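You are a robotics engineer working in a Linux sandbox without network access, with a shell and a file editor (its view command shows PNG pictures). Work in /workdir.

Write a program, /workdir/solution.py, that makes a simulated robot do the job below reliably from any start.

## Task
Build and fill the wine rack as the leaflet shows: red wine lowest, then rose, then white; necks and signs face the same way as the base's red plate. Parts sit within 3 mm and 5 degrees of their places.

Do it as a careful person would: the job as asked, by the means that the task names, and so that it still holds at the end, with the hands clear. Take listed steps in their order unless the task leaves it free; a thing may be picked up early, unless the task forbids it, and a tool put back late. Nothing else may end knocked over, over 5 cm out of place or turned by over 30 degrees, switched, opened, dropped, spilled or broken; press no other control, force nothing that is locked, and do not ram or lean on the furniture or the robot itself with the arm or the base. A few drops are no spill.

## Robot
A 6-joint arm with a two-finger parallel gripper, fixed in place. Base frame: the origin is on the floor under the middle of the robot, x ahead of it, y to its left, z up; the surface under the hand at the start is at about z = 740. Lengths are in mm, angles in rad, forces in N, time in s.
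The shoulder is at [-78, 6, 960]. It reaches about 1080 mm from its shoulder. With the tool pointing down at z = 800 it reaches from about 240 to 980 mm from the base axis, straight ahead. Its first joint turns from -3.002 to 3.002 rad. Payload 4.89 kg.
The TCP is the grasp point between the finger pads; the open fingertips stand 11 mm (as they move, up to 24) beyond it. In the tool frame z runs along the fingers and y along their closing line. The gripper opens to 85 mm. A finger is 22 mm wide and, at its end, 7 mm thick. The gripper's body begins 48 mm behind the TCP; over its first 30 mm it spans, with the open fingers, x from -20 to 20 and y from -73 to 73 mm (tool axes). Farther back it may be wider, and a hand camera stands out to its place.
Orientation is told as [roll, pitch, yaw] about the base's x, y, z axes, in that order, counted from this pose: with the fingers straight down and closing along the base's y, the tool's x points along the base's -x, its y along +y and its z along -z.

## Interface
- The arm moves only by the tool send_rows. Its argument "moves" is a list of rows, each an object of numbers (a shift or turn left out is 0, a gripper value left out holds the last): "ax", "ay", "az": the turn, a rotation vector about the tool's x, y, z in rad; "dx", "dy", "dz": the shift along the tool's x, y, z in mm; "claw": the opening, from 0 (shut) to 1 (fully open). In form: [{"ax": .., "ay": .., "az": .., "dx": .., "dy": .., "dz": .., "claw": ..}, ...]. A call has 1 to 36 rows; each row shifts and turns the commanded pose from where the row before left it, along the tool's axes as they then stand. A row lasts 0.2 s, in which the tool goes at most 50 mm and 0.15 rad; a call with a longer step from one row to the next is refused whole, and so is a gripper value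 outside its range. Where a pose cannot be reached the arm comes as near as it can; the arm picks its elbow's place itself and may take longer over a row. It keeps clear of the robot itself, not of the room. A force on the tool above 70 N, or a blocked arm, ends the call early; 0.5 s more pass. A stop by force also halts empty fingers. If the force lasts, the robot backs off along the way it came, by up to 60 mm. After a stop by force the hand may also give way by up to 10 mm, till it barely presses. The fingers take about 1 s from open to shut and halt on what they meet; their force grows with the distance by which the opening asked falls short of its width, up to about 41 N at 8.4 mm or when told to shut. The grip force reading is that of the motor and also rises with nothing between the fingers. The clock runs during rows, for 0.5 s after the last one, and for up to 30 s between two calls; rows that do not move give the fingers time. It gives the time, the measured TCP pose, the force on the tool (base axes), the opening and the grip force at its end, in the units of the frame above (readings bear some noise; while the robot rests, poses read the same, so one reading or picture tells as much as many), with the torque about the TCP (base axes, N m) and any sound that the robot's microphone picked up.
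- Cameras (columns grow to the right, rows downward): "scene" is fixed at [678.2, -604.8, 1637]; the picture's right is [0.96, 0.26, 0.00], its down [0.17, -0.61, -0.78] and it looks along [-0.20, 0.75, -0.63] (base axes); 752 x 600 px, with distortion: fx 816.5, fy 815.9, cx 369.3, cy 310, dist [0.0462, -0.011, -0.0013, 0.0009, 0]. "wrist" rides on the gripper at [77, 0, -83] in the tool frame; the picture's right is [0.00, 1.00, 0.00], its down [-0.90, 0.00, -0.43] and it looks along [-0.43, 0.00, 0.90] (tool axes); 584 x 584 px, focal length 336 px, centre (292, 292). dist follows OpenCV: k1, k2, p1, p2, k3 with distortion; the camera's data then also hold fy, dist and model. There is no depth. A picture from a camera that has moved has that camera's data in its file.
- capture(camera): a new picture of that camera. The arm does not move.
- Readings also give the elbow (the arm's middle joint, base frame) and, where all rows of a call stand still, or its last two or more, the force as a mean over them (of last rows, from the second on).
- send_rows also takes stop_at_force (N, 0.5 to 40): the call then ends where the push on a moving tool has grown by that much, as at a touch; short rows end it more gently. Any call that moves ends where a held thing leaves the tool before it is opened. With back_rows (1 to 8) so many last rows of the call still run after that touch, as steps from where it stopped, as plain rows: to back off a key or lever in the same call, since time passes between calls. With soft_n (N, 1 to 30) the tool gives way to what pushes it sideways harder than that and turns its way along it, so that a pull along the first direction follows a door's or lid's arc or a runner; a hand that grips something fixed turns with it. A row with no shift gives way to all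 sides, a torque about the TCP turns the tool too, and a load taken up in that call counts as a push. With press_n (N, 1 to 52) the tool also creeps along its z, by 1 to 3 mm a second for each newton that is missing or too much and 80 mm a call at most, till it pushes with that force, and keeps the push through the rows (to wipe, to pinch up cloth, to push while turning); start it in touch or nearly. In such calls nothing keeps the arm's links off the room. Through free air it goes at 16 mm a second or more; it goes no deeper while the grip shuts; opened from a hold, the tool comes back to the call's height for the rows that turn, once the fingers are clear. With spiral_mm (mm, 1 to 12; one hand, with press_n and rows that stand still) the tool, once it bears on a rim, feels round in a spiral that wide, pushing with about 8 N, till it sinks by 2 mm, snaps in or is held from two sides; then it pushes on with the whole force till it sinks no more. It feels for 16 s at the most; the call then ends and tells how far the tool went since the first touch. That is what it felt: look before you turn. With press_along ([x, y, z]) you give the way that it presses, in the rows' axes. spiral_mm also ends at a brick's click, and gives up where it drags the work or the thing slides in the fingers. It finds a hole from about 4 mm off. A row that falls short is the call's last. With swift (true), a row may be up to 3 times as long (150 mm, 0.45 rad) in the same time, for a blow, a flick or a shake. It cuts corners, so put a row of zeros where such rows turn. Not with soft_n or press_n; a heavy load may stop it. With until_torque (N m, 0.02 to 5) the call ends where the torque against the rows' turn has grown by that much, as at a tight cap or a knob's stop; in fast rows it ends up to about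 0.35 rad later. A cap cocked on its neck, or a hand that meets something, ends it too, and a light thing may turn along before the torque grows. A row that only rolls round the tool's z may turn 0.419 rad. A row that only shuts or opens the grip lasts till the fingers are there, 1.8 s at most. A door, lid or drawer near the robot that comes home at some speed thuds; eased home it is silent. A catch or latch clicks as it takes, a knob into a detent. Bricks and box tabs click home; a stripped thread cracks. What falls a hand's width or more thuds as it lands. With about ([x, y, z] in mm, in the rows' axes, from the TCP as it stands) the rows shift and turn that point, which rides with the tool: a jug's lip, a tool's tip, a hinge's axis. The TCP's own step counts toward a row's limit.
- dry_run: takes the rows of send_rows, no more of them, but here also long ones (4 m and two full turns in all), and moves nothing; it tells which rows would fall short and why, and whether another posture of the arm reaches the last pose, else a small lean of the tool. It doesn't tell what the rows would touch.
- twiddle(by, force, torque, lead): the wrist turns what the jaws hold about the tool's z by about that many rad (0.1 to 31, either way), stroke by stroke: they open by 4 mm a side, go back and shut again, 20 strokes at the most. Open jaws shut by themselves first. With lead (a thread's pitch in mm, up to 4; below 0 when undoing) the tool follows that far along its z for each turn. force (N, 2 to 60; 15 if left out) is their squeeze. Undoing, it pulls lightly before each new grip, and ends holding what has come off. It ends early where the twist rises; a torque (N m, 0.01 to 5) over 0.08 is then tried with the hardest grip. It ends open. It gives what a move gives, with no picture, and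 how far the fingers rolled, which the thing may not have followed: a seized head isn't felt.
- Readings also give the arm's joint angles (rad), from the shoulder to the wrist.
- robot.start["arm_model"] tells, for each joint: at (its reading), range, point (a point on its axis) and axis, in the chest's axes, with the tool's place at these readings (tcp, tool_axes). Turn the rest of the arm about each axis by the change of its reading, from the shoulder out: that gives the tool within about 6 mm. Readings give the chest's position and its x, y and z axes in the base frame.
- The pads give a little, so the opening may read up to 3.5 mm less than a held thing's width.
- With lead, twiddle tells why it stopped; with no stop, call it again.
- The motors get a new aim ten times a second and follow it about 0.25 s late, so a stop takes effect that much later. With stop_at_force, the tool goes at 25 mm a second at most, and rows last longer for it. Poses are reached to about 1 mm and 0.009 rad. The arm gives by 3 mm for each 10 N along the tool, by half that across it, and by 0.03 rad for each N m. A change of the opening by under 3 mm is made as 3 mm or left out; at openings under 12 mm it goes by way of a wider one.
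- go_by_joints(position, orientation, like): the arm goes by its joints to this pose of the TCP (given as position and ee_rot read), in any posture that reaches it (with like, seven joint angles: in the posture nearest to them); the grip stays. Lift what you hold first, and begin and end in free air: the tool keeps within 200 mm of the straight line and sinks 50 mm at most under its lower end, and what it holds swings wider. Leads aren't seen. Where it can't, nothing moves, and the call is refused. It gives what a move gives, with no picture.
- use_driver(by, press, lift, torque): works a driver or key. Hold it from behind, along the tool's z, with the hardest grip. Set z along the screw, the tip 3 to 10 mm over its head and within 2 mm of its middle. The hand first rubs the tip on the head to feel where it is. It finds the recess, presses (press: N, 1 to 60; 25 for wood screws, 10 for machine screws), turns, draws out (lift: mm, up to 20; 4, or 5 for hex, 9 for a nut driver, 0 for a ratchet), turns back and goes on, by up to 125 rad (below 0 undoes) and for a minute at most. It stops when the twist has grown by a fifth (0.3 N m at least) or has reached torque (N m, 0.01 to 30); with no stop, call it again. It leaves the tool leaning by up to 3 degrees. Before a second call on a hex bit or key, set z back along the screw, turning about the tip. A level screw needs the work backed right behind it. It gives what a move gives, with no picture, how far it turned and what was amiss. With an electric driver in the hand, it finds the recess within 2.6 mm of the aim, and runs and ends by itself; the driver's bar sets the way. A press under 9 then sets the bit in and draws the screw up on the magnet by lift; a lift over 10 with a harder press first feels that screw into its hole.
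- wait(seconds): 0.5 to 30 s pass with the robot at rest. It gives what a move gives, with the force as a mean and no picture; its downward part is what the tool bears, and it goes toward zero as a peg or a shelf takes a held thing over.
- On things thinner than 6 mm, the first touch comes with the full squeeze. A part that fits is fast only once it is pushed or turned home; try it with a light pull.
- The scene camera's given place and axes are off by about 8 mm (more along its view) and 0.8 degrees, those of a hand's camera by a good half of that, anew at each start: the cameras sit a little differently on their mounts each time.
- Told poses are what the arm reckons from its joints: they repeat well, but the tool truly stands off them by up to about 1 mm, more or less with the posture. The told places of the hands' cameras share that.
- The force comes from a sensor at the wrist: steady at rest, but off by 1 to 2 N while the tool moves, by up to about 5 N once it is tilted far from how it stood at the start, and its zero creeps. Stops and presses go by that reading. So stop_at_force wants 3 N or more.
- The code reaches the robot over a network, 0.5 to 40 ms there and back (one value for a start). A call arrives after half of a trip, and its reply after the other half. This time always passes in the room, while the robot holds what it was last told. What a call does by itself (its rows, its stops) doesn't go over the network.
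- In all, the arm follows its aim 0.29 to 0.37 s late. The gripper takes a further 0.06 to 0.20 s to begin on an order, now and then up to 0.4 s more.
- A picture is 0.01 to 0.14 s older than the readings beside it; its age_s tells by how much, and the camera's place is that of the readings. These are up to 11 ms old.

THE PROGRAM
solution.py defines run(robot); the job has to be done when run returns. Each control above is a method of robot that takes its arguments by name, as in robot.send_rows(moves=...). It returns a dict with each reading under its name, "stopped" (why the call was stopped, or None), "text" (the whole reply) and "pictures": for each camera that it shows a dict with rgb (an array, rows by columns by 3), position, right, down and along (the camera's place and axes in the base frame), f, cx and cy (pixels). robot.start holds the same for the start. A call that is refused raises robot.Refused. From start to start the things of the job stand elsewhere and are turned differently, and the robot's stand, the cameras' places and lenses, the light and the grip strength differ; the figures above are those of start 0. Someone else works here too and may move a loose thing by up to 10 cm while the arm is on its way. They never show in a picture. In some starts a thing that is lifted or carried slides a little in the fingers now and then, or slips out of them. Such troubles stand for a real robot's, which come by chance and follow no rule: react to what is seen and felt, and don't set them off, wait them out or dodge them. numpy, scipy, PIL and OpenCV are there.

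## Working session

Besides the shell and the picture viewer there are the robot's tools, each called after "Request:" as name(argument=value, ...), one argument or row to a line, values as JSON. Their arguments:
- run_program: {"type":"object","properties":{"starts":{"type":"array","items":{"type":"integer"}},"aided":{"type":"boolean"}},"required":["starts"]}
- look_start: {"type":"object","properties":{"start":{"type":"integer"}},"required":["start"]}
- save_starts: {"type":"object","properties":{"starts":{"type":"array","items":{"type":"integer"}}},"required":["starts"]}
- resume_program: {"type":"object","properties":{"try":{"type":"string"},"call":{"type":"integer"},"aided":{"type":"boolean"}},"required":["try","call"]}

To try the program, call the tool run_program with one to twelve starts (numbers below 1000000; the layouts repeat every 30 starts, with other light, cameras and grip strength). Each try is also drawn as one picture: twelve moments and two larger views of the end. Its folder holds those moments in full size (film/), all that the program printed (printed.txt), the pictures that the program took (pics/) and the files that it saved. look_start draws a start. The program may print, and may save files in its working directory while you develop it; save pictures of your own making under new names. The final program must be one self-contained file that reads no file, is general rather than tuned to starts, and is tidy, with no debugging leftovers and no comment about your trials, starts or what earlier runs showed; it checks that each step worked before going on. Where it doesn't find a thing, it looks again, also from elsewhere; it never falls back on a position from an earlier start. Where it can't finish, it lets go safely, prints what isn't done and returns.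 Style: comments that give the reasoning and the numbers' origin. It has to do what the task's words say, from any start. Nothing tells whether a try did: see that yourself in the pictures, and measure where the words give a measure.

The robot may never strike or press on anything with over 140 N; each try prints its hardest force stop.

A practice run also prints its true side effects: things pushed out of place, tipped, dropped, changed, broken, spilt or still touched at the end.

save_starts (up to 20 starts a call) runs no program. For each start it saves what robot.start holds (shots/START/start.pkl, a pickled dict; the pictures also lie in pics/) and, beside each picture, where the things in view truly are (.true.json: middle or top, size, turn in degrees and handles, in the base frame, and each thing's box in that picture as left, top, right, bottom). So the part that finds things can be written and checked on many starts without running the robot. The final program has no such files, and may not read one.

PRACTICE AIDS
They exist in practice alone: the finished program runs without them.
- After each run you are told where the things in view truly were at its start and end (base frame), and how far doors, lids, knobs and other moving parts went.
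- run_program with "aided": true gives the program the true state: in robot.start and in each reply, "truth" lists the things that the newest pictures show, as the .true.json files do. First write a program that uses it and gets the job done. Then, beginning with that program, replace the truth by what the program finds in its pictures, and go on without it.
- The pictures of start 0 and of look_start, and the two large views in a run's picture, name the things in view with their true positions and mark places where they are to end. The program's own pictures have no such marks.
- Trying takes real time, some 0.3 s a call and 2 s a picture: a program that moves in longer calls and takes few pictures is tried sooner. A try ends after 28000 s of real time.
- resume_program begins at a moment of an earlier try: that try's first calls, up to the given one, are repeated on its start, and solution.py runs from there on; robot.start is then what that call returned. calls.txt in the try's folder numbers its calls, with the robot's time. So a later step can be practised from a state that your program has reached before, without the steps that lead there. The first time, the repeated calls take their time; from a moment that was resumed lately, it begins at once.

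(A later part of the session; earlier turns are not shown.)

View /workdir/v/a.png

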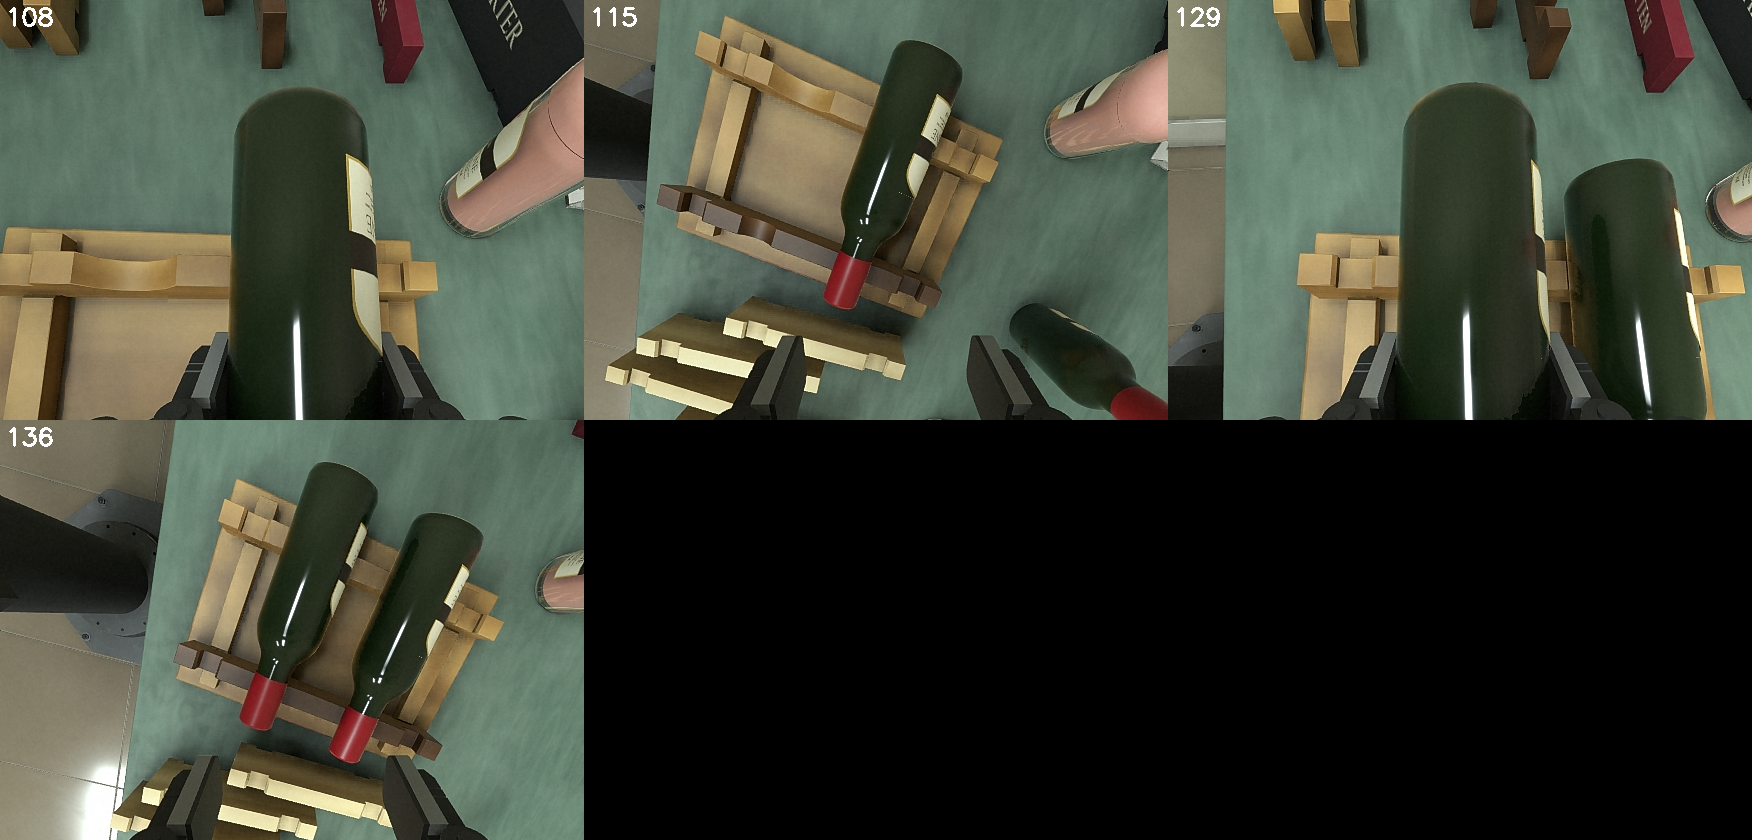

